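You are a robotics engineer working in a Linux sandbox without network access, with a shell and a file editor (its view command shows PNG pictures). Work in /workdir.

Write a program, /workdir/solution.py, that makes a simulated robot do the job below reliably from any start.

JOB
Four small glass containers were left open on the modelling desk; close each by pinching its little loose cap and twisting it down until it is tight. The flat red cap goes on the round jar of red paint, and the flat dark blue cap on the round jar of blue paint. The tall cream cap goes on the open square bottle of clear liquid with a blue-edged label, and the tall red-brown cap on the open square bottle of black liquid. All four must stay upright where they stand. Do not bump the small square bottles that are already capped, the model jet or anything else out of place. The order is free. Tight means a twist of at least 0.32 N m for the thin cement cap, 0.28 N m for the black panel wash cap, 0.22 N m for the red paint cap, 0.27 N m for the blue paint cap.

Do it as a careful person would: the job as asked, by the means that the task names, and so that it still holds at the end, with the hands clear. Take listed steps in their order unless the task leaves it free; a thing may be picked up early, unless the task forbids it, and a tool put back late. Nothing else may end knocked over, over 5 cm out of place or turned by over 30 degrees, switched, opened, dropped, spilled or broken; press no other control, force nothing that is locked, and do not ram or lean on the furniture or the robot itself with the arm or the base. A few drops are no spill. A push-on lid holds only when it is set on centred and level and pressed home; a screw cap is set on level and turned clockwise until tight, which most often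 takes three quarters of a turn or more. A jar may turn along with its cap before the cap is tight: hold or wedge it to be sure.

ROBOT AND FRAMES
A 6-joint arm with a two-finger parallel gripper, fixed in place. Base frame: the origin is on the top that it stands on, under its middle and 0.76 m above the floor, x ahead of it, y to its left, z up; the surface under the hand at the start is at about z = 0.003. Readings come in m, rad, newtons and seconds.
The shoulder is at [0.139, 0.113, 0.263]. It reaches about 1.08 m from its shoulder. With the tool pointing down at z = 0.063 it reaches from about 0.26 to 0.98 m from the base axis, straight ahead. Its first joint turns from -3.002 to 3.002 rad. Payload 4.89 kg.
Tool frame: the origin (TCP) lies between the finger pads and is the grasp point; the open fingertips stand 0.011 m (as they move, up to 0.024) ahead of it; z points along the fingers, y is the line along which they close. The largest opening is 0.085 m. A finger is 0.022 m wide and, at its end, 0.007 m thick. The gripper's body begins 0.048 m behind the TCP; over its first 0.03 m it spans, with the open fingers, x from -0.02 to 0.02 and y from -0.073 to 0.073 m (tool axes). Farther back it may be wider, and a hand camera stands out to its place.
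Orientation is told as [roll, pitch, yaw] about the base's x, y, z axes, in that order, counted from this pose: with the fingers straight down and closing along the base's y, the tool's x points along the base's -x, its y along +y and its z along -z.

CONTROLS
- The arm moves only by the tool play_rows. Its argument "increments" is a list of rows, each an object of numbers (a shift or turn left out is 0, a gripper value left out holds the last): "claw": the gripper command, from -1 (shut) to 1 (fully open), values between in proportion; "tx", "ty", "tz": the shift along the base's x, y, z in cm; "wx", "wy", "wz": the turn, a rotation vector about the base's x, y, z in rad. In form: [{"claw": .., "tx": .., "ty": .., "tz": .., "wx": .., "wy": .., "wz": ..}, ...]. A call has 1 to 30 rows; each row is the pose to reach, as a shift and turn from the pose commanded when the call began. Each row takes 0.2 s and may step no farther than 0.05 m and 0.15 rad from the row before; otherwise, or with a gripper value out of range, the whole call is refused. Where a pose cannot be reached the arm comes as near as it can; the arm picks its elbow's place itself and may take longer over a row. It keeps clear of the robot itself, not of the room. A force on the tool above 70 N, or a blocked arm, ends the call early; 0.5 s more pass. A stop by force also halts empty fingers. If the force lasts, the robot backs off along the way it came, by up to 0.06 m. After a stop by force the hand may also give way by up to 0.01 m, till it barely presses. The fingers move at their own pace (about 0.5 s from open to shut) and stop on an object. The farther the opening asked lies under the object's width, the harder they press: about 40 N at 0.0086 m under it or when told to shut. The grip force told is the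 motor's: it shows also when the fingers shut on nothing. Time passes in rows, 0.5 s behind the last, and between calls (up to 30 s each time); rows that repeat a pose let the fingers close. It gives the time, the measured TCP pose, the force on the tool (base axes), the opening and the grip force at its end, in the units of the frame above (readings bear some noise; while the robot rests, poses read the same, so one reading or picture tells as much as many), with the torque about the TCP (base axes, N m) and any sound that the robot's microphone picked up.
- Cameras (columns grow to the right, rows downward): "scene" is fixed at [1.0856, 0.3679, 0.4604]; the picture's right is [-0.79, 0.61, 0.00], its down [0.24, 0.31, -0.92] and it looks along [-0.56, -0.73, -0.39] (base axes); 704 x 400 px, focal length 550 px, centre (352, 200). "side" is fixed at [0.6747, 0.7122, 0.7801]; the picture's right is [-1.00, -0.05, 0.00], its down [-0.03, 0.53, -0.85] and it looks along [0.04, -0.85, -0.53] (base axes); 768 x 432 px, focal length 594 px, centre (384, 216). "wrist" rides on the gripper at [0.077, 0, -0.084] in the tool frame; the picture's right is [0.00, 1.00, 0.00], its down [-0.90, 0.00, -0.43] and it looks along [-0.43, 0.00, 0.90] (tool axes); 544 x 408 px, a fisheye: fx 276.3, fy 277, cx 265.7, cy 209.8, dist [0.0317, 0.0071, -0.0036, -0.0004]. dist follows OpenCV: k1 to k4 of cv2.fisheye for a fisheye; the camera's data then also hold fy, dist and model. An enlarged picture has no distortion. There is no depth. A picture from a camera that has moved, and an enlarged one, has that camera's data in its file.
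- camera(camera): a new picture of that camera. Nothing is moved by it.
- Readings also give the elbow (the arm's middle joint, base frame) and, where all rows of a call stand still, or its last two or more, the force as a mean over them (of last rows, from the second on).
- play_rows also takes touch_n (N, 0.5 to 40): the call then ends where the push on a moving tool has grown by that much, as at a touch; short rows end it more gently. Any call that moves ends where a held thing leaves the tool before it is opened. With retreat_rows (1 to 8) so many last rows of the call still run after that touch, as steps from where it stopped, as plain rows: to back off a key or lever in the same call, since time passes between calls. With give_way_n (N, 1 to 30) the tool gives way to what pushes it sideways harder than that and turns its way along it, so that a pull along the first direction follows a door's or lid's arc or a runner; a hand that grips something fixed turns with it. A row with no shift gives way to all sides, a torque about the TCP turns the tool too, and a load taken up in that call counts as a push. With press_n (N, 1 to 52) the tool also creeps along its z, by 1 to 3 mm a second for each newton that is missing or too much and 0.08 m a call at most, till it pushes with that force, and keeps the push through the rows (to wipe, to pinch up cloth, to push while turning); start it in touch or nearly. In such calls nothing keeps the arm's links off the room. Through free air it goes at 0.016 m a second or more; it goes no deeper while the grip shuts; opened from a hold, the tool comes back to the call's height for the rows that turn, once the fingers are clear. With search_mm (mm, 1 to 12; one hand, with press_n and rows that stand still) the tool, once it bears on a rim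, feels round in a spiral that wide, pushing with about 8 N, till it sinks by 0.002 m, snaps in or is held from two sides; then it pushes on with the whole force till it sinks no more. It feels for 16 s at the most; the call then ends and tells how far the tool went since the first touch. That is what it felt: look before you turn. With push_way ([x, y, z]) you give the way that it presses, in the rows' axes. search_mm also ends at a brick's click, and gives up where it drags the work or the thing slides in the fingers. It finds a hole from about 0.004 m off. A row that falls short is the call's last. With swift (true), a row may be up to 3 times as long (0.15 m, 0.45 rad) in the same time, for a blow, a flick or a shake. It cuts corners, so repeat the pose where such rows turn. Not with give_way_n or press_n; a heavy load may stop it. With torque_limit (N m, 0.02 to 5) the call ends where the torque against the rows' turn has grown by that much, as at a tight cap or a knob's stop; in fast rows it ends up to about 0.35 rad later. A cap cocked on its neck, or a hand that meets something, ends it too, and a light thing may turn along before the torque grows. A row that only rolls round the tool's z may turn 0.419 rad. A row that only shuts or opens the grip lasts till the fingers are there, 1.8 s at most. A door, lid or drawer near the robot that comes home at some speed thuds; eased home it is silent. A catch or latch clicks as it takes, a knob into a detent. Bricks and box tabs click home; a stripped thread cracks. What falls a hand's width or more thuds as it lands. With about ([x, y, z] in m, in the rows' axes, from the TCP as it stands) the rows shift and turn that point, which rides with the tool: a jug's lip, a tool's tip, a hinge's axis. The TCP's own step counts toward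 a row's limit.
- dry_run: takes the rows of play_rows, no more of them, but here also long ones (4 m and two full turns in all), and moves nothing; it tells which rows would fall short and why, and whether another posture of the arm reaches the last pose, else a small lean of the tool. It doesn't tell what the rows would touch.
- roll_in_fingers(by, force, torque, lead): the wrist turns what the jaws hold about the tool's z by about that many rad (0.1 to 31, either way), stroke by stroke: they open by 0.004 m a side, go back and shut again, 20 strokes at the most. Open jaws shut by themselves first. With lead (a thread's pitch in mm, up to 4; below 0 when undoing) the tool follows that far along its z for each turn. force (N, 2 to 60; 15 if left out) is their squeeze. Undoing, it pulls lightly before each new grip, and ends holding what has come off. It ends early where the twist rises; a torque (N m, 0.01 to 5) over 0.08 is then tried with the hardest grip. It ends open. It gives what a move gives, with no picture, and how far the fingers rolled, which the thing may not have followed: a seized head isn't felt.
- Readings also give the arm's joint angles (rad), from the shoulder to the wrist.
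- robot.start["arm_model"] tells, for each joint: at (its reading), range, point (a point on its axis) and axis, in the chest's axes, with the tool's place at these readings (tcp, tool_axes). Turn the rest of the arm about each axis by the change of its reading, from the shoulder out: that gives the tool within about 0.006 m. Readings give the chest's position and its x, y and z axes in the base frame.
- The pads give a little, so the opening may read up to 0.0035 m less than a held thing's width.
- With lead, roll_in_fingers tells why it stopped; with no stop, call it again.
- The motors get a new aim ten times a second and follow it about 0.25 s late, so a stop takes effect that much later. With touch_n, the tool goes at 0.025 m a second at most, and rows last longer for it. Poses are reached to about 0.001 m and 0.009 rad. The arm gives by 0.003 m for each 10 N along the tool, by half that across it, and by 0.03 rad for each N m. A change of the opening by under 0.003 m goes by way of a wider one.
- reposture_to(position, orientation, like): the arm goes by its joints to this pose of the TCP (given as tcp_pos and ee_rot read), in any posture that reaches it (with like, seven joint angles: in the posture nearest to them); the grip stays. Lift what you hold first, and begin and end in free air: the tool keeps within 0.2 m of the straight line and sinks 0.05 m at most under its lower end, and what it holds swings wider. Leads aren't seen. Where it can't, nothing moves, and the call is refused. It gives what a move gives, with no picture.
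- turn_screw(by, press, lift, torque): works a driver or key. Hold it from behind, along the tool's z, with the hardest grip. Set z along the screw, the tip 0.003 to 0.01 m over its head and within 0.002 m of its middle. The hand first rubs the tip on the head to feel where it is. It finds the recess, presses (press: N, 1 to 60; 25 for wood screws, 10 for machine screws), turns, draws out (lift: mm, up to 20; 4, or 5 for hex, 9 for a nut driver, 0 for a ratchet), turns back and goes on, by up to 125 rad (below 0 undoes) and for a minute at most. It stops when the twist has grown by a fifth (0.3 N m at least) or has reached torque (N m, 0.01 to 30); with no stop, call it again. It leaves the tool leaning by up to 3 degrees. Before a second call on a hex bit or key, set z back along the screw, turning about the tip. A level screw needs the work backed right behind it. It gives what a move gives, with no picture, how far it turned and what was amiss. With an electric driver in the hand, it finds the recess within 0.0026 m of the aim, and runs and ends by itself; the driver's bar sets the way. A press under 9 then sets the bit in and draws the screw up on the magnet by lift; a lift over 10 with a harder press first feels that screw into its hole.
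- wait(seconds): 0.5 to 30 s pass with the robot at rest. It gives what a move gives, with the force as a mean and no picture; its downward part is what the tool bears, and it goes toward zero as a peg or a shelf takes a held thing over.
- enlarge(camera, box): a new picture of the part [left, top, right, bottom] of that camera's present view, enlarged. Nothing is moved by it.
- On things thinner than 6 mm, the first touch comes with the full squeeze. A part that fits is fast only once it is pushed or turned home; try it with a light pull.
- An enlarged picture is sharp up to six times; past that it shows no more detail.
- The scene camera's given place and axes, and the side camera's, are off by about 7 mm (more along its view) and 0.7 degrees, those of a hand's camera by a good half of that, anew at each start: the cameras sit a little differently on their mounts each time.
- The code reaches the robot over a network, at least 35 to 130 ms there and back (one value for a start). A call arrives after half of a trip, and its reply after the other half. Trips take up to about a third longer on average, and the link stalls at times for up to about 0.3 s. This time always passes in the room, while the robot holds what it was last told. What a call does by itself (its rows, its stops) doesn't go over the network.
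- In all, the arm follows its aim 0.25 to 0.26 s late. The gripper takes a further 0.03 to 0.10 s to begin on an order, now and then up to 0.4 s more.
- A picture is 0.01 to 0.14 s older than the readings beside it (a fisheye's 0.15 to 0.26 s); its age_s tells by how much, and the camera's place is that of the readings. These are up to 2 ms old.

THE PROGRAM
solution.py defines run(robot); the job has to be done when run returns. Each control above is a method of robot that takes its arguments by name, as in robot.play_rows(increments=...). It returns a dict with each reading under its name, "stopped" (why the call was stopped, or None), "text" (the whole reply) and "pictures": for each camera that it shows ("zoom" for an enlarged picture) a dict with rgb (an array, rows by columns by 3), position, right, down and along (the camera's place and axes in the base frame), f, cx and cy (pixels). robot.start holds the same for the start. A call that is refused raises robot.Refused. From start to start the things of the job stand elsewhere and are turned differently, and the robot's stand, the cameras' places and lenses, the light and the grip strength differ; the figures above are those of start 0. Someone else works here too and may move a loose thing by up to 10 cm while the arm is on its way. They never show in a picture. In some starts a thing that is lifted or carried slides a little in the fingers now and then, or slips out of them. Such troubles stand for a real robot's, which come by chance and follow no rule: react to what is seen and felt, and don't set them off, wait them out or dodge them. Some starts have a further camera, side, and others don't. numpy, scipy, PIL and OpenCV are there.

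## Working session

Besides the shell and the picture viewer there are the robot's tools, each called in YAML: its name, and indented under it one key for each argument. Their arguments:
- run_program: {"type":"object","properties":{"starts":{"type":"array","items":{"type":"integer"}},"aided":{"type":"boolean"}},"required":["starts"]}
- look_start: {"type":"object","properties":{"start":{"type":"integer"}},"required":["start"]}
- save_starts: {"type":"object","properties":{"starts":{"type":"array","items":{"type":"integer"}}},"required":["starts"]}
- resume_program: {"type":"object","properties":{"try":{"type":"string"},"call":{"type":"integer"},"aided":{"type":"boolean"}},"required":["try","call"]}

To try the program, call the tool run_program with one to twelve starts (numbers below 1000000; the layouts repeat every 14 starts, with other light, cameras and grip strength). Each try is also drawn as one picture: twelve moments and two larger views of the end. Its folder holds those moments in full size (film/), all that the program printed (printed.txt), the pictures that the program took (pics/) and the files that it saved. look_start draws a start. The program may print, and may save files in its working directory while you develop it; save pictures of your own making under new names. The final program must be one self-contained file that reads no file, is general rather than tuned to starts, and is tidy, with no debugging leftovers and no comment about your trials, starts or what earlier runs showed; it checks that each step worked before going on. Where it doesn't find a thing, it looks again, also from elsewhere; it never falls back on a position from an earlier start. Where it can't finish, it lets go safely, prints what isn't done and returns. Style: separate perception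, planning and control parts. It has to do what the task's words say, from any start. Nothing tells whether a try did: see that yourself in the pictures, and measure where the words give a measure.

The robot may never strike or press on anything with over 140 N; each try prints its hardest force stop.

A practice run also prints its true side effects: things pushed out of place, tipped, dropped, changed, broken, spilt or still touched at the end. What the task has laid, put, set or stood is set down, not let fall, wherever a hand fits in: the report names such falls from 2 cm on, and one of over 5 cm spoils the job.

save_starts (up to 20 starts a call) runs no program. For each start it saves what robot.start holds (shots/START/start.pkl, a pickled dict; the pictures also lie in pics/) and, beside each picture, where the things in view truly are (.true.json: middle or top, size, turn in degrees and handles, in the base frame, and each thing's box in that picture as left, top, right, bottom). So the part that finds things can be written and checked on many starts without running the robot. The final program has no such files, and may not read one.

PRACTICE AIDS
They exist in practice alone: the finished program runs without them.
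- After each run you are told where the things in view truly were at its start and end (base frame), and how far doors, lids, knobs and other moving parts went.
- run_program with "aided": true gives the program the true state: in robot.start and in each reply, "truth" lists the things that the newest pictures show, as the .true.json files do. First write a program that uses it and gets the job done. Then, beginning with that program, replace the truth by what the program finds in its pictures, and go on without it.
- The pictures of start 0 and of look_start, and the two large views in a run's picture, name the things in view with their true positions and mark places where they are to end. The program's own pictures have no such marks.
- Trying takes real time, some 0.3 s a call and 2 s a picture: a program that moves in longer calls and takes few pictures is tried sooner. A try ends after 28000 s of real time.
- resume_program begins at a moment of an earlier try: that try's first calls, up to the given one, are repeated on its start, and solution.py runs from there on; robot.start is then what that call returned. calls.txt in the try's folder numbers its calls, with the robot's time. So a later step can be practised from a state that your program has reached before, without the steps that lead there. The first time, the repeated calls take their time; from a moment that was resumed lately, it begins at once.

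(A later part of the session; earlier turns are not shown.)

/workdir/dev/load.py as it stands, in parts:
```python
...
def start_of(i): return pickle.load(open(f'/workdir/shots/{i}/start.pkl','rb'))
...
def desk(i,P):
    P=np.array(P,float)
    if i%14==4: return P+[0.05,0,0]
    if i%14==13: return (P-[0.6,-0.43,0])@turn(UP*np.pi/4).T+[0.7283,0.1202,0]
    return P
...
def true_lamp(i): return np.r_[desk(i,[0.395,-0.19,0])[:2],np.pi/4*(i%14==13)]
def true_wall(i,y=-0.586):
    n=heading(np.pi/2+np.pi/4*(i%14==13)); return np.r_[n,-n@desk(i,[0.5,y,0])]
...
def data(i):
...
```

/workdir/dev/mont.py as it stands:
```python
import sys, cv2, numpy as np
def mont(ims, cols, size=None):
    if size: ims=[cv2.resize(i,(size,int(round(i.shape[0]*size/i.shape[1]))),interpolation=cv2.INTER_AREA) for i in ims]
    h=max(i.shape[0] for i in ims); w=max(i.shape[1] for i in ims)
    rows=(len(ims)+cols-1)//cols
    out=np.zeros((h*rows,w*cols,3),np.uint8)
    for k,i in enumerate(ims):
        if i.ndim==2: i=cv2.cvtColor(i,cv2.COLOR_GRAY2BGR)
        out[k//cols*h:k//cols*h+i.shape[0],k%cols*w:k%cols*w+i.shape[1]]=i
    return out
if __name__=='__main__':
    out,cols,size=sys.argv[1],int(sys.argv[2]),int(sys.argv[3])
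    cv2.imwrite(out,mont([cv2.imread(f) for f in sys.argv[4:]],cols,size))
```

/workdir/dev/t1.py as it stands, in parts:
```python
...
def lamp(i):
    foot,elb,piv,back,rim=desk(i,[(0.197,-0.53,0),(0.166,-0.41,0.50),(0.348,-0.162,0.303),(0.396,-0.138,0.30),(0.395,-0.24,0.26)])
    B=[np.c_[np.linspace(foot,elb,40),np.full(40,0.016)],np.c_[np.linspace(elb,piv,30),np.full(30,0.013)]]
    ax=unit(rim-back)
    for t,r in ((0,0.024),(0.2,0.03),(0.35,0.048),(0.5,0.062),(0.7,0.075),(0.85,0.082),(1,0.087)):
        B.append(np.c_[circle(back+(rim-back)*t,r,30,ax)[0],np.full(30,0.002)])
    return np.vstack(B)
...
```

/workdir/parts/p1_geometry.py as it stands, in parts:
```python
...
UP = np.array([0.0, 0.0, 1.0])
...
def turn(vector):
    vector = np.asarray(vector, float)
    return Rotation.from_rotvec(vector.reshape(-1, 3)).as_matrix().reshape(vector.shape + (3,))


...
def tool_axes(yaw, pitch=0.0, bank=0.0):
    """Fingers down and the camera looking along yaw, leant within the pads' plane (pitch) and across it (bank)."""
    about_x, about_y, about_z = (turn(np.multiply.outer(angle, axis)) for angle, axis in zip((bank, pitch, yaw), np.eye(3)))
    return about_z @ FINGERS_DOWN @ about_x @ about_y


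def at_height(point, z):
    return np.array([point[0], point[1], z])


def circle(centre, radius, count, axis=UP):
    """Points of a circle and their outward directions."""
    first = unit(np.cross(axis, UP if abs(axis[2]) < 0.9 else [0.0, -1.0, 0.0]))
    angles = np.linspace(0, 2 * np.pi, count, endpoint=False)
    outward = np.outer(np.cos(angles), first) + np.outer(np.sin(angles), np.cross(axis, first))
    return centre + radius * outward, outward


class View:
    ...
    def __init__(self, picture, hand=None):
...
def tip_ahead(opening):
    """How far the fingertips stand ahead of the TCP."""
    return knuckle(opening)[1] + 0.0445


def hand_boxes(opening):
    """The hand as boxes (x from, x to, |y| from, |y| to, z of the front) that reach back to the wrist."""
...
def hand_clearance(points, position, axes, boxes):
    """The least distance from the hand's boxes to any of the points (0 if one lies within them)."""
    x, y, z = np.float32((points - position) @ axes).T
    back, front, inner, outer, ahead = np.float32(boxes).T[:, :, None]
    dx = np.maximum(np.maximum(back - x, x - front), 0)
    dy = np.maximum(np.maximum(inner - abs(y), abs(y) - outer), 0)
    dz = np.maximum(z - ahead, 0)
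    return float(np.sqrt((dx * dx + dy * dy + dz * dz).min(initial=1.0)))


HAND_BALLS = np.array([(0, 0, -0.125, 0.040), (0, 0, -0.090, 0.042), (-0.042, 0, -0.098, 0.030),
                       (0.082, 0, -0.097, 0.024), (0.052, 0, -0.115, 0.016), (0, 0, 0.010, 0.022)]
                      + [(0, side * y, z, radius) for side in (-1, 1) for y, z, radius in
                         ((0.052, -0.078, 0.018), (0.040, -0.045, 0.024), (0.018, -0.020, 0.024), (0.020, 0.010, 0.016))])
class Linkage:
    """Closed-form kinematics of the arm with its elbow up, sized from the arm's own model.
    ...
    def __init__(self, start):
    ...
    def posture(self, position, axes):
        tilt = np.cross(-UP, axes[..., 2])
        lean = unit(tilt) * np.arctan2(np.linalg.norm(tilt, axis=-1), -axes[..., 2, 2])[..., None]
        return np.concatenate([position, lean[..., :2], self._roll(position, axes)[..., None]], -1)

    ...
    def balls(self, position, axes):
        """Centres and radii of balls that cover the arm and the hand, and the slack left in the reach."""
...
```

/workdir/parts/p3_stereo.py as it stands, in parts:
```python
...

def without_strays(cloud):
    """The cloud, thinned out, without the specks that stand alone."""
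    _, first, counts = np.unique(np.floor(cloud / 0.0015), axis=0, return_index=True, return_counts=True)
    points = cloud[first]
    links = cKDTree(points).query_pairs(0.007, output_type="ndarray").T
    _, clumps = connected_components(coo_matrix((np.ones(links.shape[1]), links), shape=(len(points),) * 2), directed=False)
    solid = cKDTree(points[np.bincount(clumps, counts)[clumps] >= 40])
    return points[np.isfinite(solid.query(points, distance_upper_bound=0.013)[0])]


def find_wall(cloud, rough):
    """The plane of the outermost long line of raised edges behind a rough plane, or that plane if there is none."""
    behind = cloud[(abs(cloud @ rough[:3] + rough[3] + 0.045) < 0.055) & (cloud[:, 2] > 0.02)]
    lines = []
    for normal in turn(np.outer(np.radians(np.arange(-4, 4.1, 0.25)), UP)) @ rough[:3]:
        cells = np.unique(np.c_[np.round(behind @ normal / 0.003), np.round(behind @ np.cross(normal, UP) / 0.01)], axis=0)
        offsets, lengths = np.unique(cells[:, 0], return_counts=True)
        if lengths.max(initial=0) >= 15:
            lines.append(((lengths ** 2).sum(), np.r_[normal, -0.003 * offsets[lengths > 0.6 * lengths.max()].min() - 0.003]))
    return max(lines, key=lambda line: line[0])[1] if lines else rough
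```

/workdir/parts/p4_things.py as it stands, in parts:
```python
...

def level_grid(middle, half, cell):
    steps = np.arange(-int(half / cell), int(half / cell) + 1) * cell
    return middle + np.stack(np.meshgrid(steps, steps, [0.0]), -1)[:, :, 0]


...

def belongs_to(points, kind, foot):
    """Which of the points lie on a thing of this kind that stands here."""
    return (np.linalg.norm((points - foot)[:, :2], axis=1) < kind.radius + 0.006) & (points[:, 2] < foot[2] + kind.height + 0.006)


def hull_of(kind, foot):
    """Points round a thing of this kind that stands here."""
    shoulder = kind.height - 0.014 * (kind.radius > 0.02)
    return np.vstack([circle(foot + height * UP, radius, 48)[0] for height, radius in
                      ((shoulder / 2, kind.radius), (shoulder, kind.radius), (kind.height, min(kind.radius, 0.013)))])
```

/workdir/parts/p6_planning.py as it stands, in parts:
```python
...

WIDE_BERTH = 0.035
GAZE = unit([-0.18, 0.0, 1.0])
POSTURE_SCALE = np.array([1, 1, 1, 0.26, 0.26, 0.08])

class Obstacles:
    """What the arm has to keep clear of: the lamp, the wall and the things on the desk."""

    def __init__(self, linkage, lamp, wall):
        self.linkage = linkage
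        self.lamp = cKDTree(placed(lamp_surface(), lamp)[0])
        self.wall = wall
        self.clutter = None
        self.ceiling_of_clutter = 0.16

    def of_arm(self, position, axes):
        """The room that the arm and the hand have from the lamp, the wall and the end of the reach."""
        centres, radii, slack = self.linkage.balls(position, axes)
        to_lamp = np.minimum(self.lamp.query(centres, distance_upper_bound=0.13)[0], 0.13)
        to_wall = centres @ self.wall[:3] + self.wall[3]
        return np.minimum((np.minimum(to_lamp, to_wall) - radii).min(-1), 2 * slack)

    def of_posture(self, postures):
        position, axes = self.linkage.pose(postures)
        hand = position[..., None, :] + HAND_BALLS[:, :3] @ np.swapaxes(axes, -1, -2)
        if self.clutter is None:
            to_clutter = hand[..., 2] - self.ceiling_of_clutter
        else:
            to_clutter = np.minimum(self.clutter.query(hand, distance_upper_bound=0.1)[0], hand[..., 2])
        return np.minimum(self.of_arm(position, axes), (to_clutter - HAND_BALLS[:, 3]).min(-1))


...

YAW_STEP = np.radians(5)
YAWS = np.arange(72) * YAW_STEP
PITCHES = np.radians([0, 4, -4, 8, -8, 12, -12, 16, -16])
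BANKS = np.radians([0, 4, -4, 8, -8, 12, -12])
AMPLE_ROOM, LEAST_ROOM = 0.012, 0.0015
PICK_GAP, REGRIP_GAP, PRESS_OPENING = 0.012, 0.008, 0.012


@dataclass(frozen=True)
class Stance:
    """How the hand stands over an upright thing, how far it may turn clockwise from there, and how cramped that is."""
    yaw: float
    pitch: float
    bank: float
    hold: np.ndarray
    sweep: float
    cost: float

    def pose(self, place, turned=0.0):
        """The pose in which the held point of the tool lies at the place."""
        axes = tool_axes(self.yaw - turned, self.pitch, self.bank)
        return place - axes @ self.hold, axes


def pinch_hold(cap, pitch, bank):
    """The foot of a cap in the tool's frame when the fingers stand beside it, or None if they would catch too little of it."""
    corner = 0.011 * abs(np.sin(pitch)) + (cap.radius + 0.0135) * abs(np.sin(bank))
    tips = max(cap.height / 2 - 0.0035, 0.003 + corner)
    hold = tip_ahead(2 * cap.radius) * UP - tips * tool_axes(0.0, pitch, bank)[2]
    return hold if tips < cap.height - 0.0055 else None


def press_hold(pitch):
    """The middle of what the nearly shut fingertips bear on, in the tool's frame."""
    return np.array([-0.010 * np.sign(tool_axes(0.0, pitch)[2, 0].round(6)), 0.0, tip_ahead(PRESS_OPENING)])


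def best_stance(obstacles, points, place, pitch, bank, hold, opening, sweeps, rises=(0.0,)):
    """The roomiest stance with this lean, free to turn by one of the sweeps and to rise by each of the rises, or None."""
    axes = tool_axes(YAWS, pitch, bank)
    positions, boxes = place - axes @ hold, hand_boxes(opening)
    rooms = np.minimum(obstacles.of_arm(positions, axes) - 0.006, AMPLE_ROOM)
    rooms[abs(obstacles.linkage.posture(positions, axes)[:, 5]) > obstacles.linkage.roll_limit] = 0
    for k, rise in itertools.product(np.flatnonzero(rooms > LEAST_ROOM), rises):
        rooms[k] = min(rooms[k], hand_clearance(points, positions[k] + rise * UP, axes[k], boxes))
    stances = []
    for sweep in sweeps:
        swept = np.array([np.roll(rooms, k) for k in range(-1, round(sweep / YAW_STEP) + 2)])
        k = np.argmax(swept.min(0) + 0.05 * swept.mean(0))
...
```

View /workdir/tmp/a.png

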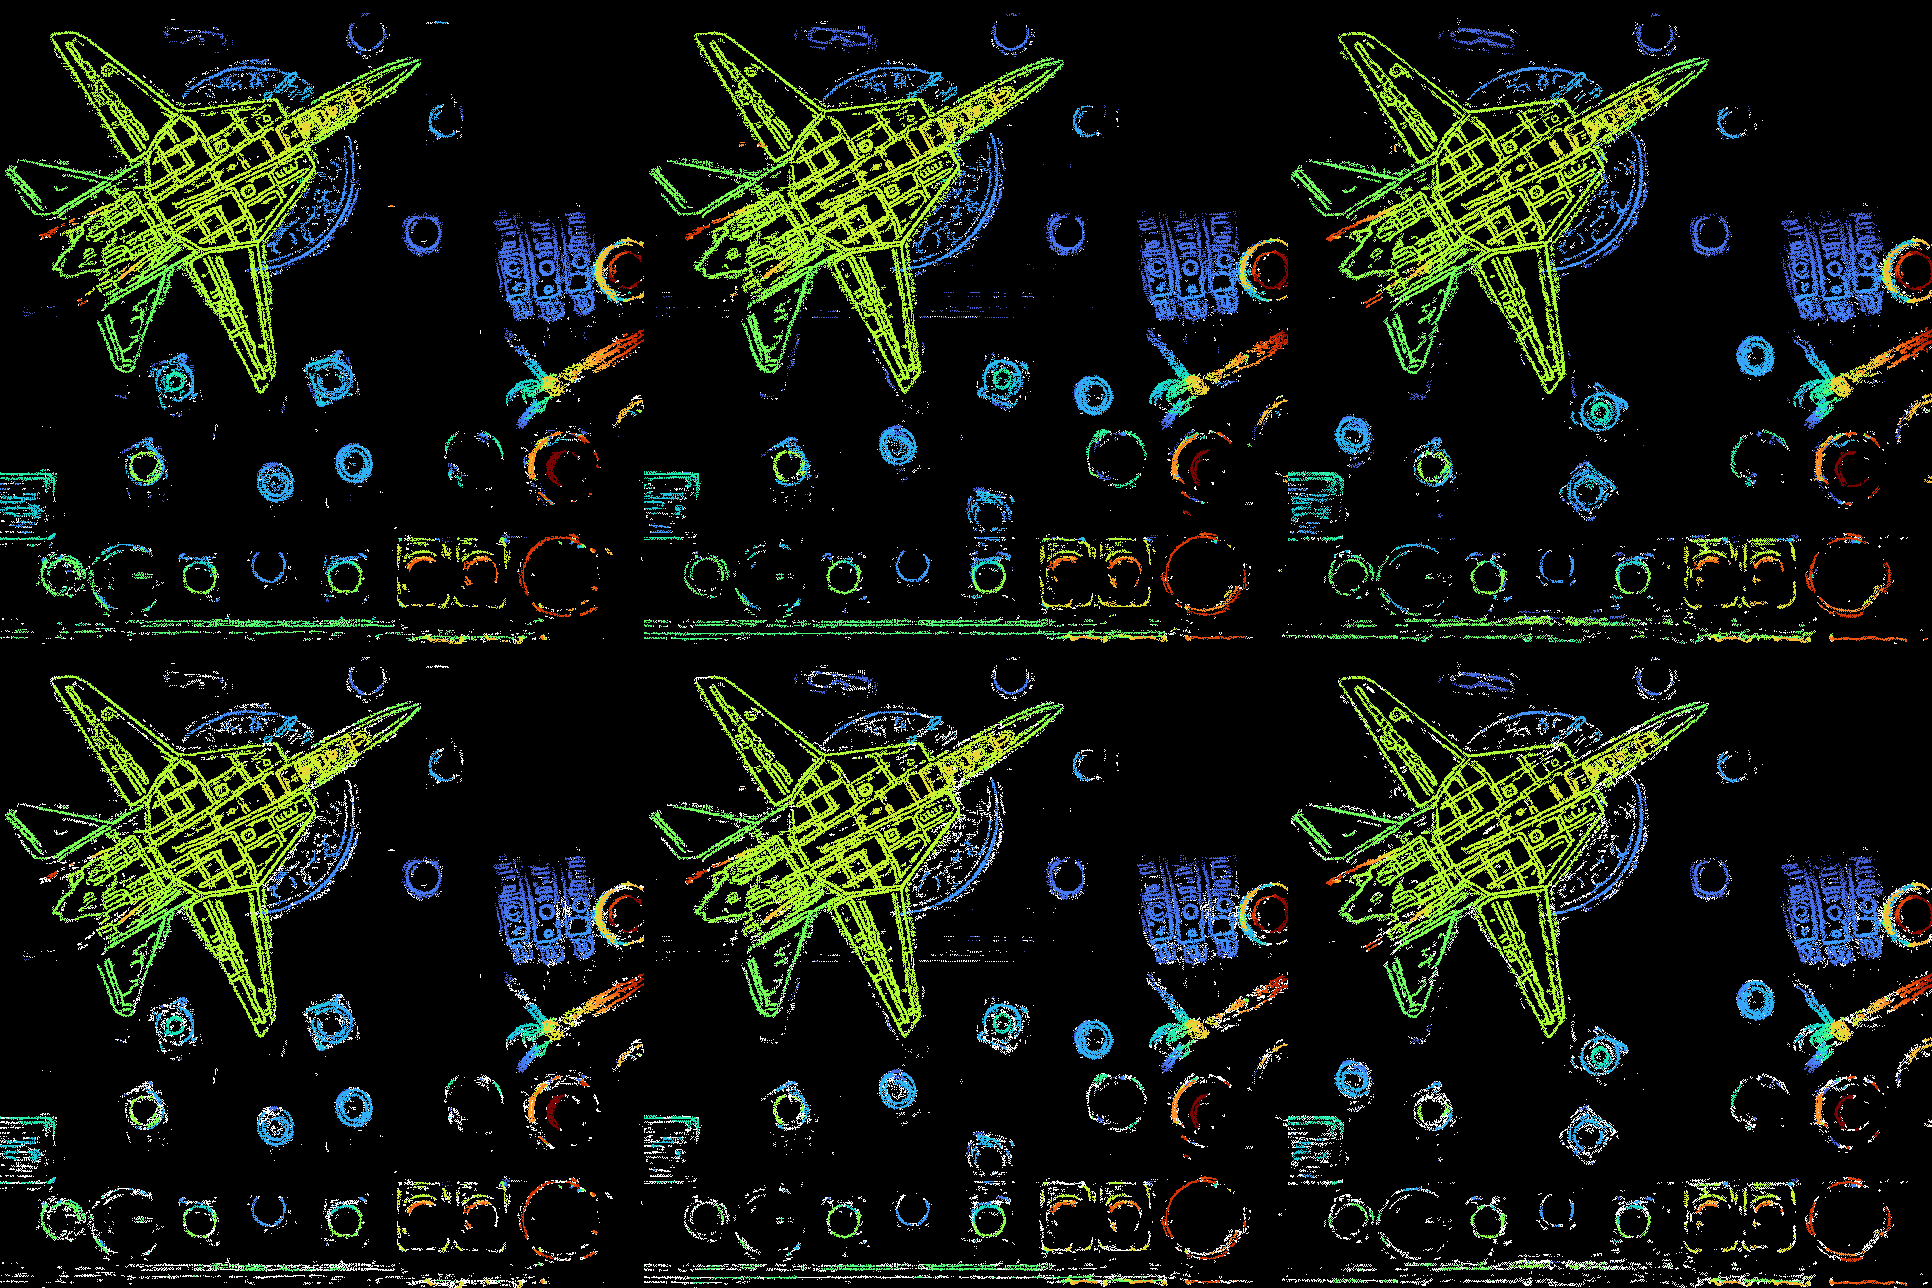

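```bash
cd /workdir; python - <<'E'
p='parts/p3_stereo.py'; s=open(p).read()
a=s.index('def without_strays'); b=s.index('def find_wall')
s=s[:a]+'''def tidied(cloud):
    """The cloud, thinned out and rid of lone specks; a fourth column tells how far a sparse point may be doubted."""
    _, first, counts = np.unique(np.floor(cloud / 0.0015), axis=0, return_index=True, return_counts=True)
    points = cloud[first]
    links = cKDTree(points).query_pairs(0.007, output_type="ndarray").T
    _, clumps = connected_components(coo_matrix((np.ones(links.shape[1]), links), shape=(len(points),) * 2), directed=False)
    solid = cKDTree(points[np.bincount(clumps, counts)[clumps] >= 40])
    points = points[np.isfinite(solid.query(points, distance_upper_bound=0.013)[0])]
    density = cKDTree(cloud * [1, 1, 0.6]).query_ball_point(points * [1, 1, 0.6], 0.003, return_length=True)
    return np.c_[points, 0.010 * np.maximum(1 - density / 16, 0)]


'''+s[b:]
s=s.replace('''    behind = cloud[(abs(cloud @ rough[:3] + rough[3] + 0.045) < 0.055) & (cloud[:, 2] > 0.02)]''','''    behind = cloud[(abs(cloud[:, :3] @ rough[:3] + rough[3] + 0.045) < 0.055) & (cloud[:, 2] > 0.02), :3]''')
open(p,'w').write(s)
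p='parts/p1_geometry.py'; s=open(p).read()
s=s.replace('''    """The least distance from the hand's boxes to any of the points (0 if one lies within them)."""
    x, y, z = np.float32((points - position) @ axes).T''','''    """The least distance from the hand's boxes to any of the points (x, y, z, doubt), with its doubt added."""
    x, y, z = np.float32((points[:, :3] - position) @ axes).T''')
s=s.replace("return float(np.sqrt((dx * dx + dy * dy + dz * dz).min(initial=1.0)))","return (np.sqrt((dx * dx + dy * dy + dz * dz).min(0)) + points[:, 3]).min(initial=1.0)")
open(p,'w').write(s)
p='parts/p4_things.py'; s=open(p).read()
a=s.index('def belongs_to')
s=s[:a]+'''def belongs_to(points, kind, foot):
    """Which of the points lie on a thing of this kind that stands here."""
    return (np.linalg.norm(points[:, :2] - foot[:2], axis=1) < kind.radius + 0.007) & (points[:, 2] < foot[2] + kind.height + 0.007)


def hull_of(kind, foot):
    """Points (x, y, z, doubt) round a thing of this kind that stands here."""
    rounds = [(kind.shoulder / 2, kind.radius), (kind.shoulder, kind.radius), (kind.height, 0.013)]
    return np.pad(np.vstack([circle(foot + height * UP, radius, 48)[0] for height, radius in rounds]), ((0, 0), (0, 1)))
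'''
a=s.index('@dataclass(frozen=True)'); b=s.index('def level_grid')
s=s[:a]+'''@dataclass(frozen=True)
class Kind:
    """A thing's size, its round edges as (height, radius), and the tints of its middle and its rim."""
    name: str
    radius: float
    shoulder: float
    height: float
    rings: tuple
    tints: tuple


@dataclass(frozen=True)
class Job:
    """A cap and its container, how far the tight cap reaches down over the neck, and the twist that makes it tight."""
    cap: Kind
    container: Kind
    overlap: float
    torque: float

    def seat(self, foot):
        """Where the foot of the tight cap lies when the container's foot is here."""
        return foot + (self.container.height - self.overlap) * UP


FLAT_CAP, TALL_CAP = (0.0155, 0.013, 0.013), (0.0135, 0.026, 0.026)
JAR, BOTTLE = (0.016, 0.033, 0.042), (0.026, 0.036, 0.050)
JAR_RINGS = ((0.0293, 0.0156), (0.0303, 0.0122))
JOBS = (
    Job(Kind("red paint cap", *FLAT_CAP, ((0.0128, 0.0155),), ((0.68, 0.10, -0.75), (0.68, 0.15, -0.75))),
        Kind("red paint jar", *JAR, JAR_RINGS, ((0.12, -0.34, -0.42), (0.63, 0.00, -0.95))), 0.009, 0.22),
    Job(Kind("blue paint cap", *FLAT_CAP, ((0.0118, 0.0155),), ((-0.20, 0.34, -0.85), (-0.22, 0.38, -0.85))),
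        Kind("blue paint jar", *JAR, JAR_RINGS, ((0.10, -0.32, -0.44), (-0.11, 0.24, -0.87))), 0.009, 0.27),
    Job(Kind("black panel wash cap", *TALL_CAP, ((0.0263, 0.0135),), ((0.36, -0.01, -0.90), (0.32, 0.07, -0.85))),
        Kind("black panel wash", *BOTTLE, ((0.0281, 0.0167), (0.0341, 0.0096)),
             ((0.01, 0.00, -1.80), (0.00, -0.02, -1.15))), 0.010, 0.28),
    Job(Kind("thin cement cap", *TALL_CAP, ((0.0271, 0.0135),), ((0.07, -0.18, -0.06), (0.07, -0.18, -0.06))),
        Kind("thin cement", *BOTTLE, ((0.0271, 0.0167),), ((-0.04, -0.03, -0.35), (-0.07, -0.03, -0.46))), 0.010, 0.32))


'''+s[b:]
open(p,'w').write(s)

p='parts/p6_planning.py'; s=open(p).read()
a=s.index('YAW_STEP =')
s=s[:a]+'''YAW_STEP = np.radians(5)
YAWS = np.arange(72) * YAW_STEP
PITCHES = np.radians(np.arange(-28, 29, 4))
SWEEPS = np.radians([25, 40, 60, 90, 130])
AMPLE_ROOM, LEAST_ROOM = 0.012, 0.0015
FINGER_GAP, PRESS_OPENING, PRESS_SWEEP = 0.008, 0.012, np.radians(20)


@dataclass(frozen=True)
class Stance:
    """How the hand stands over an upright thing, how far it may turn clockwise from there, and how cramped that is."""
    yaw: float
    pitch: float
    hold: np.ndarray
    sweep: float
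    cost: float

    def pose(self, place, turned=0.0):
        """The pose in which the held point of the tool lies at the place."""
        axes = tool_axes(self.yaw - turned, self.pitch)
        return place - axes @ self.hold, axes


def pinch_hold(cap, pitch):
    """The foot of a pinched cap in the tool's frame: the pads take its upper part, and their corners stay above its foot."""
    tips = max(cap.height - 0.015, 0.003 + 0.011 * abs(np.sin(pitch)))
    return tip_ahead(2 * cap.radius) * UP - tips * tool_axes(0.0, pitch)[2]


def press_hold(pitch):
    """The middle of what the nearly shut fingertips bear on, in the tool's frame."""
    return np.array([-0.010 * np.sign(tool_axes(0.0, pitch)[2, 0].round(6)), 0.0, tip_ahead(PRESS_OPENING)])


def within_reach(points, place, ground):
    """Those of the points above the ground that a hand could come near while it works at this place."""
    away = np.linalg.norm(points[:, :2] - place[:2], axis=1)
    lowest = np.maximum(place[2] - 0.012 + 0.3 * np.maximum(away - 0.045, 0), ground + 0.007)
    points = points[(away < 0.17) & (points[:, 2] > lowest)]
    points = points[np.argsort(points[:, 3], kind="stable")]
    return points[np.unique(np.floor(points[:, :3] / 0.002), axis=0, return_index=True)[1]]


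def cheapest(stances):
    return min(filter(None, stances), key=lambda stance: stance.cost, default=None)


def best_stance(obstacles, points, place, pitch, hold, opening, sweeps=(0.0,), rises=(0.0,)):
    """The roomiest stance of this pitch that may turn by one of the sweeps and rise by each of the rises, or None."""
    axes = tool_axes(YAWS, pitch)
    positions, boxes = place - axes @ hold, hand_boxes(opening)
    rooms = np.minimum(obstacles.of_arm(positions, axes) - 0.006, AMPLE_ROOM)
    rooms[abs(obstacles.linkage.posture(positions, axes)[:, 5]) > obstacles.linkage.roll_limit] = 0
    for k, rise in itertools.product(np.flatnonzero(rooms > LEAST_ROOM), rises):
        rooms[k] = min(rooms[k], hand_clearance(points, positions[k] + rise * UP, axes[k], boxes))
    stances = []
    for sweep in sweeps:
        steps = round(sweep / YAW_STEP)
        swept = np.array([np.roll(rooms, k) for k in range(steps + 1)]).min(0)
        k = np.argmax(swept + 0.05 * ndimage.gaussian_filter1d(swept, 3, mode="wrap"))
        if swept[k] > LEAST_ROOM:
            cost = 0.004 / swept[k] + (0.25 / sweep if sweep else 0) + 0.6 * abs(pitch)
            stances.append(Stance(YAWS[k], pitch, hold, sweep, cost))
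    return cheapest(stances)


def pinch_stances(obstacles, points, cap, foot, ground, **freedom):
    """For each pitch, the best stance to pinch a cap in whose foot is here, or None."""
    near = within_reach(points, foot, ground)
    return [best_stance(obstacles, near, foot, pitch, pinch_hold(cap, pitch), 2 * cap.radius + FINGER_GAP, **freedom)
            for pitch in PITCHES]


def turning_stances(obstacles, points, job, foot):
    return pinch_stances(obstacles, points, job.cap, job.seat(foot), foot[2], sweeps=SWEEPS, rises=(0.0, 0.016))


def plan_transfer(obstacles, points, job, cap_foot, container_foot):
    """Stances of the same pitch to pick a cap up in and to screw it on in, or None."""
    pairs = zip(pinch_stances(obstacles, points, job.cap, cap_foot, cap_foot[2]), turning_stances(obstacles, points, job, container_foot))
    return min(filter(all, pairs), key=lambda pair: pair[0].cost + pair[1].cost, default=None)


def plan_press(obstacles, points, top):
    """The stance in which the fingertips bear on the top of a cap and turn it, or None."""
    near = within_reach(points, top, -np.inf)
    return cheapest(best_stance(obstacles, near, top, pitch, press_hold(pitch), PRESS_OPENING, (PRESS_SWEEP,))
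                    for pitch in PITCHES if abs(pitch) < 0.3)
'''
s=s.replace('''        self.clutter = None
        self.ceiling_of_clutter = 0.16

    def of_arm(self, position, axes):
        """The room that the arm and the hand have from the lamp, the wall and the end of the reach."""
        centres, radii, slack = self.linkage.balls(position, axes)
        to_lamp = np.minimum(self.lamp.query(centres, distance_upper_bound=0.13)[0], 0.13)
        to_wall = centres @ self.wall[:3] + self.wall[3]
        return np.minimum((np.minimum(to_lamp, to_wall) - radii).min(-1), 2 * slack)

    def of_posture(self, postures):
        position, axes = self.linkage.pose(postures)
        hand = position[..., None, :] + HAND_BALLS[:, :3] @ np.swapaxes(axes, -1, -2)
        if self.clutter is None:
            to_clutter = hand[..., 2] - self.ceiling_of_clutter
        else:
            to_clutter = np.minimum(self.clutter.query(hand, distance_upper_bound=0.1)[0], hand[..., 2])
        return np.minimum(self.of_arm(position, axes), (to_clutter - HAND_BALLS[:, 3]).min(-1))
''','''        self.clutter = clutter
        self.ceiling = ceiling

    def _to_clutter(self, centres):
        if self.clutter is None:
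            return centres[..., 2] - self.ceiling
        return np.minimum(self.clutter.query(centres, distance_upper_bound=0.09)[0], centres[..., 2])

    def _rooms(self, position, axes, count):
        """The least room from the lamp, the wall and the end of the reach, and from the clutter for so many balls past the elbow."""
        centres, radii, slack = self.linkage.balls(position, axes)
        distances = np.minimum(self.lamp.query(centres, distance_upper_bound=0.13)[0], centres @ self.wall[:3] + self.wall[3])
        low = slice(-len(HAND_BALLS) - WRIST_BALLS, count)
        distances[..., low] = np.minimum(distances[..., low], self._to_clutter(centres[..., low, :]))
        return np.minimum((np.minimum(distances, 0.13) - radii).min(-1), 2 * slack)

    def of_arm(self, position, axes):
        """The room that the arm has, leaving aside how near the hand is to the clutter."""
        return self._rooms(position, axes, -len(HAND_BALLS))

    def of_posture(self, postures):
        return self._rooms(*self.linkage.pose(postures), None)
''').replace("def __init__(self, linkage, lamp, wall):","def __init__(self, linkage, lamp, wall, clutter=None, ceiling=0.0):")
s=s.replace('''    """What the arm has to keep clear of: the lamp, the wall and the things on the desk."""''','''    """What the arm has to keep clear of: the lamp, the wall, and the clutter as points or as all that is under a ceiling."""''')
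s=s.replace("self.clutter = clutter\n","self.clutter = None if clutter is None else cKDTree(clutter[:, :3])\n")
s=s.replace("WIDE_BERTH = 0.035\n","WIDE_BERTH = 0.035\nWRIST_BALLS = 15\n")
s=s.replace('''    def _rooms(self, position, axes, count):
        """The least room from the lamp, the wall and the end of the reach, and from the clutter for so many balls past the elbow."""''','''    def _room(self, position, axes, last):
        """The room from the lamp, the wall and the end of the reach, and from the clutter for the balls from the wrist to the last."""''').replace("WRIST_BALLS, count)","WRIST_BALLS, last)").replace("self._rooms(","self._room(")
open(p,'w').write(s)
E
cat > dev/t19.py <<'E'
from load import *
import time
K=[k for j in JOBS for k in (j.cap,j.container)]
def base_cloud(i):
    P=tidied(np.load(f'data/cloud{i}.npy')); T=data(i%14)[2]
    for k in K: P=P[~belongs_to(P,k,at_height(T[k.name]['centre'],T[k.name]['foot_top_z'][0]))]
    l=true_lamp(i); P[:,:3]=(P[:,:3]-np.r_[l[:2],0])@turn(UP*l[2])+[0.395,-0.19,0]
    return P
B=[base_cloud(i) for i in (18,24,27)]; d=lambda s:'%4.0f p%3.0f sw%3.0f room %4.1f'%(*np.degrees([s.yaw,s.pitch,s.sweep]),4/(s.cost-(0.25/s.sweep if s.sweep else 0)-0.6*abs(s.pitch))) if s else 'NONE'
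for i in map(int,sys.argv[1:]):
    T=data(i)[2]; P=B[i%3].copy(); P[:,:3]=desk(i,P[:,:3]); O=Obstacles(Linkage(start_of(i)),true_lamp(i),true_wall(i,-0.582),P[P[:,2]>0.012])
    F={k:at_height(T[k.name]['centre'],T[k.name]['foot_top_z'][0]) for k in K}
    for j in JOBS:
        t=time.time(); pts=np.vstack([P]+[hull_of(k,f) for k,f in F.items() if k not in (j.cap,j.container)])
        pl=plan_transfer(O,pts,j,F[j.cap],F[j.container]); F[j.cap]=j.seat(F[j.container]); pr=plan_press(O,pts,F[j.cap]+j.cap.height*UP)
        if j is JOBS[3] or not pl or max(s.cost for s in pl)>0.9: print(i,f'{j.container.name[:8]:8s}',*( [d(s) for s in pl] if pl else ['NONE']),d(pr),'%.0fs'%(time.time()-t),sep=' | ',flush=True)
E
(OMP_NUM_THREADS=1 python dev/t19.py 0 1 2 3 4 5 6 > tmp/o1.txt 2>&1 &) ; OMP_NUM_THREADS=1 python dev/t19.py 7 8 9 10 11 12 13 > tmp/o2.txt 2>&1; sleep 12; cat tmp/o1.txt tmp/o2.txt
```

```text
0 | thin cem |  270 p-24 sw  0 room  7.0 |   25 p-24 sw130 room 12.0 |    0 p  0 sw 20 room 12.0 | 1s
1 | blue pai |    0 p -8 sw  0 room 12.0 |  330 p -8 sw 40 room  6.9 |  335 p -8 sw 20 room 11.3 | 1s
1 | thin cem |  270 p-24 sw  0 room  6.8 |  270 p-24 sw 90 room 12.0 |    0 p  0 sw 20 room 12.0 | 1s
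2 | thin cem |  270 p-24 sw  0 room  7.2 |  335 p-24 sw 60 room 12.0 |  310 p -8 sw 20 room 12.0 | 1s
3 | thin cem |  270 p-24 sw  0 room  7.0 |   30 p-24 sw130 room 12.0 |    0 p  0 sw 20 room 12.0 | 1s
4 | thin cem |  275 p-24 sw  0 room  1.7 |  280 p-24 sw 60 room  9.3 |    0 p  0 sw 20 room 12.0 | 1s
5 | red pain |  110 p  8 sw  0 room 12.0 |    0 p  8 sw 25 room  5.5 |    0 p -4 sw 20 room  9.6 | 1s
5 | thin cem |  270 p-24 sw  0 room  7.2 |   30 p-24 sw130 room 12.0 |    0 p  0 sw 20 room 12.0 | 1s
6 | red pain |  290 p -8 sw  0 room 12.0 |   50 p -8 sw 40 room  7.4 |   35 p  0 sw 20 room 12.0 | 1s
6 | thin cem |  215 p-16 sw  0 room  4.6 |   30 p-16 sw130 room 12.0 |    0 p  0 sw 20 room 12.0 | 1s
7 | thin cem |   90 p 28 sw  0 room  9.1 |  320 p 28 sw 90 room 12.0 |    0 p  0 sw 20 room 12.0 | 1s
8 | thin cem | NONE |    0 p  0 sw 20 room 12.0 | 1s
9 | thin cem |  215 p-16 sw  0 room  4.6 |   30 p-16 sw130 room 12.0 |    0 p  0 sw 20 room 12.0 | 1s
10 | thin cem |  270 p-24 sw  0 room  6.8 |    5 p-24 sw130 room 12.0 |  290 p -4 sw 20 room 12.0 | 1s
11 | thin cem |  270 p-24 sw  0 room  7.2 |  255 p-24 sw 90 room 10.4 |    0 p  0 sw 20 room 12.0 | 1s
12 | thin cem |   85 p 28 sw  0 room  8.5 |   20 p 28 sw 90 room 12.0 |    0 p  0 sw 20 room 12.0 | 1s
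13 | thin cem |  135 p 28 sw  0 room  9.0 |  165 p 28 sw 90 room 12.0 |    0 p  0 sw 20 room 12.0 | 1s
```

```bash
cd /workdir; cat > dev/t22.py <<'E'
exec(open('dev/t19.py').read().split('for i in map')[0])
for i in map(int,sys.argv[1:]):
    T=data(i)[2]; P=B[i%3].copy(); P[:,:3]=desk(i,P[:,:3]); O=Obstacles(Linkage(start_of(i)),true_lamp(i),true_wall(i,-0.582),P[P[:,2]>0.012])
    F={k:at_height(T[k.name]['centre'],T[k.name]['foot_top_z'][0]) for k in K}; j=JOBS[3]
    print(i,[(k.name[:5],((F[k]-F[j.cap])[:2]*1000).round().tolist()) for k in K[1::2] if np.linalg.norm(F[k]-F[j.cap])<0.15])
    for done in (0,1):
        if done:
            for o in JOBS[:3]: F[o.cap]=o.seat(F[o.container])
        pts=np.vstack([P]+[hull_of(k,f) for k,f in F.items() if k!=j.cap])
        S=pinch_stances(O,pts,j.cap,F[j.cap],0.0)
        print('   ',done,' | '.join(d(s).replace('sw  0 room','') for s in S if s))
E
(OMP_NUM_THREADS=1 python dev/t22.py 0 1 2 3 4 5 6 > tmp/o1.txt 2>&1 &) ; OMP_NUM_THREADS=1 python dev/t22.py 7 8 9 10 11 12 13 > tmp/o2.txt 2>&1; sleep 5; cat tmp/o1.txt tmp/o2.txt
```

```text
0 [('red p', [-17.0, 138.0]), ('black', [117.0, 62.0])]
    0  270 p-28   6.4 |  270 p-24   7.0 |  265 p-20   4.9 |  215 p-16   4.6 |  220 p-12   3.0 |  320 p -8   2.3 |   35 p 16   4.6 |   30 p 20   3.9 |   85 p 24   6.4 |   85 p 28   9.1
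    1  260 p-28   5.4 |  270 p-24   7.0 |  265 p-20   4.9 |  215 p-16   4.6 |  220 p-12   3.0 |  320 p -8   2.3 |   35 p 16   4.6 |   30 p 20   3.9 |   85 p 24   6.4 |   85 p 28   9.1
1 [('blue ', [123.0, 64.0]), ('black', [61.0, 75.0]), ('thin ', [-13.0, 81.0])]
    0  270 p-28   7.7 |  270 p-24   6.8 |  270 p-20   3.5 |  215 p-16   3.8 |  220 p-12   2.9 |  320 p -8   3.0 |   35 p 16   3.8 |   30 p 20   2.7 |   90 p 24   6.3 |   90 p 28   9.0
    1  270 p-28   7.7 |  270 p-24   6.8 |  270 p-20   3.5 |  215 p-16   3.8 |  220 p-12   2.9 |  320 p -8   3.0 |   35 p 16   3.8 |   30 p 20   2.7 |   90 p 24   6.3 |   90 p 28   9.0
2 [('black', [24.0, 70.0]), ('thin ', [120.0, 61.0])]
    0  265 p-28   5.9 |  270 p-24   7.2 |  270 p-20   5.2 |  270 p-16   2.3 |   90 p 24   6.3 |   85 p 28   5.9
    1  265 p-28   4.3 |  270 p-24   7.2 |  270 p-20   5.2 |  270 p-16   2.3 |   90 p 24   6.3 |   85 p 28   4.3
3 [('red p', [47.0, 69.0])]
    0  270 p-28   7.6 |  270 p-24   7.0 |  265 p-20   4.9 |  215 p-16   4.6 |  220 p-12   3.0 |  320 p -8   2.3 |   35 p 16   4.6 |   30 p 20   3.9 |   85 p 24   6.4 |   85 p 28   9.1
    1  270 p-28   7.6 |  270 p-24   7.0 |  265 p-20   4.9 |  215 p-16   4.6 |  220 p-12   3.0 |  320 p -8   2.3 |   35 p 16   4.6 |   30 p 20   3.9 |   85 p 24   6.4 |   85 p 28   9.1
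4 [('red p', [6.0, 76.0]), ('blue ', [77.0, 93.0])]
    0  275 p-24   1.7 |   95 p 24   1.7
    1  275 p-24   1.7 |   95 p 24   1.7
5 []
    0  270 p-28   6.8 |  270 p-24   7.2 |  270 p-20   5.2 |  270 p-16   2.3 |   90 p 24   6.3 |   95 p 28   8.4
    1  270 p-28   6.8 |  270 p-24   7.2 |  270 p-20   5.2 |  270 p-16   2.3 |   90 p 24   6.3 |   95 p 28   8.4
6 [('black', [12.0, 95.0])]
    0  270 p-28   7.6 |  270 p-24   7.0 |  265 p-20   4.9 |  215 p-16   4.6 |  220 p-12   2.9 |  320 p -8   2.3 |   35 p 16   4.6 |   30 p 20   3.9 |   85 p 24   6.4 |   85 p 28   9.1
    1  280 p-28   1.7 |  275 p-24   3.0 |  265 p-20   4.9 |  215 p-16   4.6 |  220 p-12   2.9 |  320 p -8   2.3 |   35 p 16   4.6 |   30 p 20   3.9 |   85 p 24   6.4 |   95 p 28   2.3
7 [('black', [23.0, 137.0])]
    0  275 p-28   3.9 |  270 p-24   6.8 |  270 p-20   3.5 |  215 p-16   3.8 |  220 p-12   3.0 |  320 p -8   3.0 |   35 p 16   3.8 |   30 p 20   2.7 |   90 p 24   6.3 |   90 p 28   9.1
    1  275 p-28   3.4 |  275 p-24   2.6 |  210 p-20   2.7 |  215 p-16   3.8 |  220 p-12   3.0 |  320 p -8   3.0 |   35 p 16   3.8 |   30 p 20   2.7 |   90 p 24   6.3 |   90 p 28   9.1
8 [('red p', [-10.0, 109.0]), ('black', [56.0, 47.0])]
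    0  270 p-20   2.4 |  270 p-16   2.3
    1 
9 [('red p', [-47.0, 45.0]), ('blue ', [45.0, 110.0])]
    0  275 p-24   2.3 |  265 p-20   4.3 |  215 p-16   4.6 |  220 p-12   2.8 |  320 p -8   2.3 |   35 p 16   4.6 |   30 p 20   3.9 |   95 p 24   2.3
    1  210 p-20   3.9 |  215 p-16   4.6 |  220 p-12   2.8 |  320 p -8   2.3 |   35 p 16   4.6 |   30 p 20   3.9
10 [('red p', [-13.0, 108.0]), ('thin ', [69.0, 45.0])]
    0  280 p-28   1.9 |  270 p-24   3.3 |  270 p-20   3.5 |  215 p-16   3.8 |  220 p-12   2.9 |  320 p -8   3.0 |   35 p 16   3.8 |   30 p 20   2.7 |   90 p 24   3.3 |  100 p 28   1.9
    1  280 p-28   1.9 |  270 p-24   3.3 |  270 p-20   3.5 |  215 p-16   3.8 |  220 p-12   2.9 |  320 p -8   3.0 |   35 p 16   3.8 |   30 p 20   2.7 |   90 p 24   3.3 |  100 p 28   1.9
11 [('thin ', [-52.0, 80.0])]
    0  270 p-28   6.8 |  270 p-24   7.2 |  270 p-20   5.2 |  270 p-16   2.3 |   90 p 24   6.3 |   95 p 28   8.4
    1  270 p-28   6.8 |  270 p-24   7.2 |  270 p-20   5.2 |  270 p-16   2.3 |   90 p 24   6.3 |   95 p 28   8.4
12 [('red p', [37.0, 65.0])]
    0  270 p-28   7.6 |  270 p-24   7.0 |  265 p-20   4.9 |  215 p-16   4.6 |  220 p-12   2.9 |  320 p -8   2.3 |   35 p 16   4.6 |   30 p 20   3.9 |   85 p 24   6.4 |   85 p 28   9.1
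    1  265 p-28   6.8 |  270 p-24   7.0 |  265 p-20   4.9 |  215 p-16   4.6 |  220 p-12   2.9 |  320 p -8   2.3 |   35 p 16   4.6 |   30 p 20   3.9 |   85 p 24   6.4 |   85 p 28   8.5
13 [('black', [-71.0, 125.0]), ('thin ', [-29.0, 67.0])]
    0  315 p-28   3.8 |  315 p-24   5.6 |  315 p-20   2.3 |   10 p-12   2.8 |  135 p 24   5.6 |  130 p 28   5.7
    1  315 p-28   3.8 |  315 p-24   5.6 |  315 p-20   2.3 |   10 p-12   2.8 |  135 p 24   5.6 |  130 p 28   5.7
```

```bash
cd /workdir; cat > dev/t23.py <<'E'
exec(open('dev/t19.py').read().split('for i in map')[0])
for i in map(int,sys.argv[1:]):
    T=data(i)[2]; P=B[i%3].copy(); P[:,:3]=desk(i,P[:,:3]); O=Obstacles(Linkage(start_of(i)),true_lamp(i),true_wall(i,-0.582),P[P[:,2]>0.012])
    F={k:at_height(T[k.name]['centre'],T[k.name]['foot_top_z'][0]) for k in K}; j=JOBS[3]; foot=F[j.cap]
    pts=np.vstack([P]+[hull_of(k,f) for k,f in F.items() if k!=j.cap]); near=within_reach(pts,foot,0.0)
    for tips,off,b in ((0.011,0,0),(0.017,0,0),(0.017,0.003,0),(0.015,0,4),(0.015,0,8),(0.015,0,12)):
        line=''
        for p in (-28,-24,-20,-16,-12,-8):
            ax=tool_axes(YAWS,np.radians(p),np.radians(b)); hold=tip_ahead(0.027)*UP-tips*ax[0][2]+[off*np.sign(p),0,0]; pos=foot-ax@hold
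            c,r,_=O.linkage.balls(pos,ax); lamp=(O.lamp.query(c)[0]-r).min(-1); wall=(c@O.wall[:3]+O.wall[3]-r).min(-1); arm=np.minimum(lamp,wall)-0.004
            arm[abs(O.linkage.posture(pos,ax)[:,5])>O.linkage.roll_limit]=-1
            h=np.array([hand_clearance(near,a,c,hand_boxes(0.035)) if r>0 else 0 for a,c,r in zip(pos,ax,arm)])
            k=np.argmax(np.minimum(arm,h)); line+='%4d h%4.1f l%3.0f w%3.0f|'%(k*5,h[k]*1000,lamp[k]*1000,wall[k]*1000) if min(arm[k],h[k])>0 else ' '*20+'|'
        print(i,tips,off,b,'\t',line)
E
OMP_NUM_THREADS=1 python dev/t23.py 4 8 10 5
```

```text
4 0.011 0 0 	  280 h 1.9 l  5 w 46| 275 h 2.6 l  8 w 43|                    |                    |                    |                    |
4 0.017 0 0 	  280 h 1.9 l  7 w 46| 270 h 6.2 l  9 w 43| 270 h 3.1 l  5 w 34|                    |                    |                    |
4 0.017 0.003 0 	  280 h 4.3 l  6 w 49| 270 h 9.0 l 10 w 46| 270 h 5.6 l  6 w 37|                    |                    |                    |
4 0.015 0 4 	                     | 275 h 3.3 l  6 w 44|                    |                    |                    |                    |
4 0.015 0 8 	                     | 285 h 2.3 l  8 w 46| 290 h 0.1 l  5 w 40|                    |                    |                    |
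4 0.015 0 12 	                     | 295 h 2.2 l  6 w 44| 295 h 2.3 l  5 w 43|                    | 330 h 0.5 l  5 w 23|                    |
8 0.011 0 0 	                     | 260 h 0.3 l 24 w 43| 270 h 2.4 l 32 w 34| 270 h 2.3 l 40 w 25| 265 h 0.4 l 35 w 16| 260 h 0.4 l 29 w  8|
8 0.017 0 0 	  265 h 1.7 l 18 w 47| 265 h 3.9 l 26 w 43| 270 h 4.6 l 34 w 34| 265 h 2.9 l 41 w 25| 265 h 1.8 l 37 w 16| 260 h 0.7 l 31 w  8|
8 0.017 0.003 0 	  260 h 0.5 l 17 w 49| 260 h 2.7 l 25 w 46| 265 h 5.1 l 33 w 37| 270 h 4.1 l 41 w 28| 265 h 2.0 l 38 w 19| 265 h 1.3 l 33 w 10|
8 0.015 0 4 	                     | 265 h 0.3 l 25 w 42| 270 h 1.8 l 33 w 34| 270 h 1.9 l 39 w 25| 325 h 1.2 l 36 w 17| 320 h 1.2 l 33 w 17|
8 0.015 0 8 	                     | 355 h 0.1 l 22 w  9| 345 h 1.2 l 31 w 15| 330 h 1.2 l 38 w 21| 275 h 1.4 l 33 w 18| 280 h 2.3 l 28 w 11|
8 0.015 0 12 	                     |   0 h 1.0 l 21 w 12|   0 h 1.2 l 27 w 12|   0 h 1.2 l 31 w 13|   0 h 1.2 l 35 w 13|   5 h 1.6 l 36 w 12|
10 0.011 0 0 	  280 h 1.9 l 16 w 46| 270 h 3.3 l 24 w 43| 270 h 3.5 l 32 w 34| 215 h 3.8 l 21 w 12| 220 h 3.6 l 23 w  9| 320 h 3.0 l 28 w 10|
10 0.017 0 0 	  275 h 5.4 l 18 w 47| 270 h 6.2 l 26 w 43| 265 h 4.8 l 34 w 34| 215 h 5.4 l 22 w 12| 220 h 4.8 l 24 w  9| 325 h 6.2 l 30 w  8|
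10 0.017 0.003 0 	  275 h 5.3 l 17 w 49| 265 h 5.3 l 25 w 46| 270 h 5.6 l 34 w 37| 265 h 4.0 l 41 w 28| 335 h 3.6 l 30 w  7| 325 h 4.0 l 31 w 10|
10 0.015 0 4 	  280 h 2.3 l 16 w 47| 275 h 3.2 l 25 w 44| 270 h 4.2 l 33 w 34| 340 h 5.4 l 31 w 11| 335 h 7.3 l 34 w 12| 330 h 7.0 l 33 w 12|
10 0.015 0 8 	  260 h 1.6 l 19 w 46| 355 h 1.8 l 22 w  9| 350 h 4.9 l 29 w 12| 345 h 6.8 l 33 w 14| 345 h 6.5 l 35 w 13| 345 h 6.1 l 36 w 11|
10 0.015 0 12 	  295 h 1.5 l 12 w 45|   5 h 2.6 l 19 w  9| 345 h 4.7 l 34 w 19| 345 h 5.2 l 37 w 18| 345 h 4.9 l 39 w 17|  25 h 5.0 l 31 w 11|
5 0.011 0 0 	  270 h 6.8 l 15 w 47| 270 h 7.2 l 24 w 43| 270 h 5.2 l 32 w 34| 270 h 2.3 l 40 w 25| 265 h 0.4 l 35 w 16| 260 h 0.4 l 29 w  8|
5 0.017 0 0 	  275 h 7.0 l 18 w 47| 270 h 5.9 l 26 w 43| 270 h 4.6 l 34 w 34| 265 h 2.9 l 41 w 25| 265 h 1.8 l 37 w 16| 260 h 0.7 l 31 w  8|
5 0.017 0.003 0 	  270 h 6.6 l 17 w 49| 270 h 8.3 l 25 w 46| 270 h 7.4 l 34 w 37| 270 h 4.1 l 41 w 28| 265 h 2.0 l 38 w 19| 265 h 1.3 l 33 w 10|
5 0.015 0 4 	  275 h 7.1 l 16 w 47| 270 h 6.2 l 25 w 43| 270 h 4.9 l 33 w 34| 270 h 1.9 l 39 w 25| 325 h 1.2 l 36 w 17| 320 h 1.2 l 33 w 17|
5 0.015 0 8 	  270 h 6.9 l 16 w 47| 275 h 6.3 l 23 w 45| 275 h 5.2 l 31 w 36| 275 h 4.2 l 37 w 27| 280 h 2.8 l 35 w 20| 280 h 2.3 l 28 w 11|
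5 0.015 0 12 	  270 h 7.4 l 17 w 47| 275 h 5.7 l 22 w 46| 275 h 5.6 l 28 w 37| 280 h 4.0 l 33 w 30| 280 h 3.7 l 32 w 21| 285 h 2.0 l 28 w 15|
```

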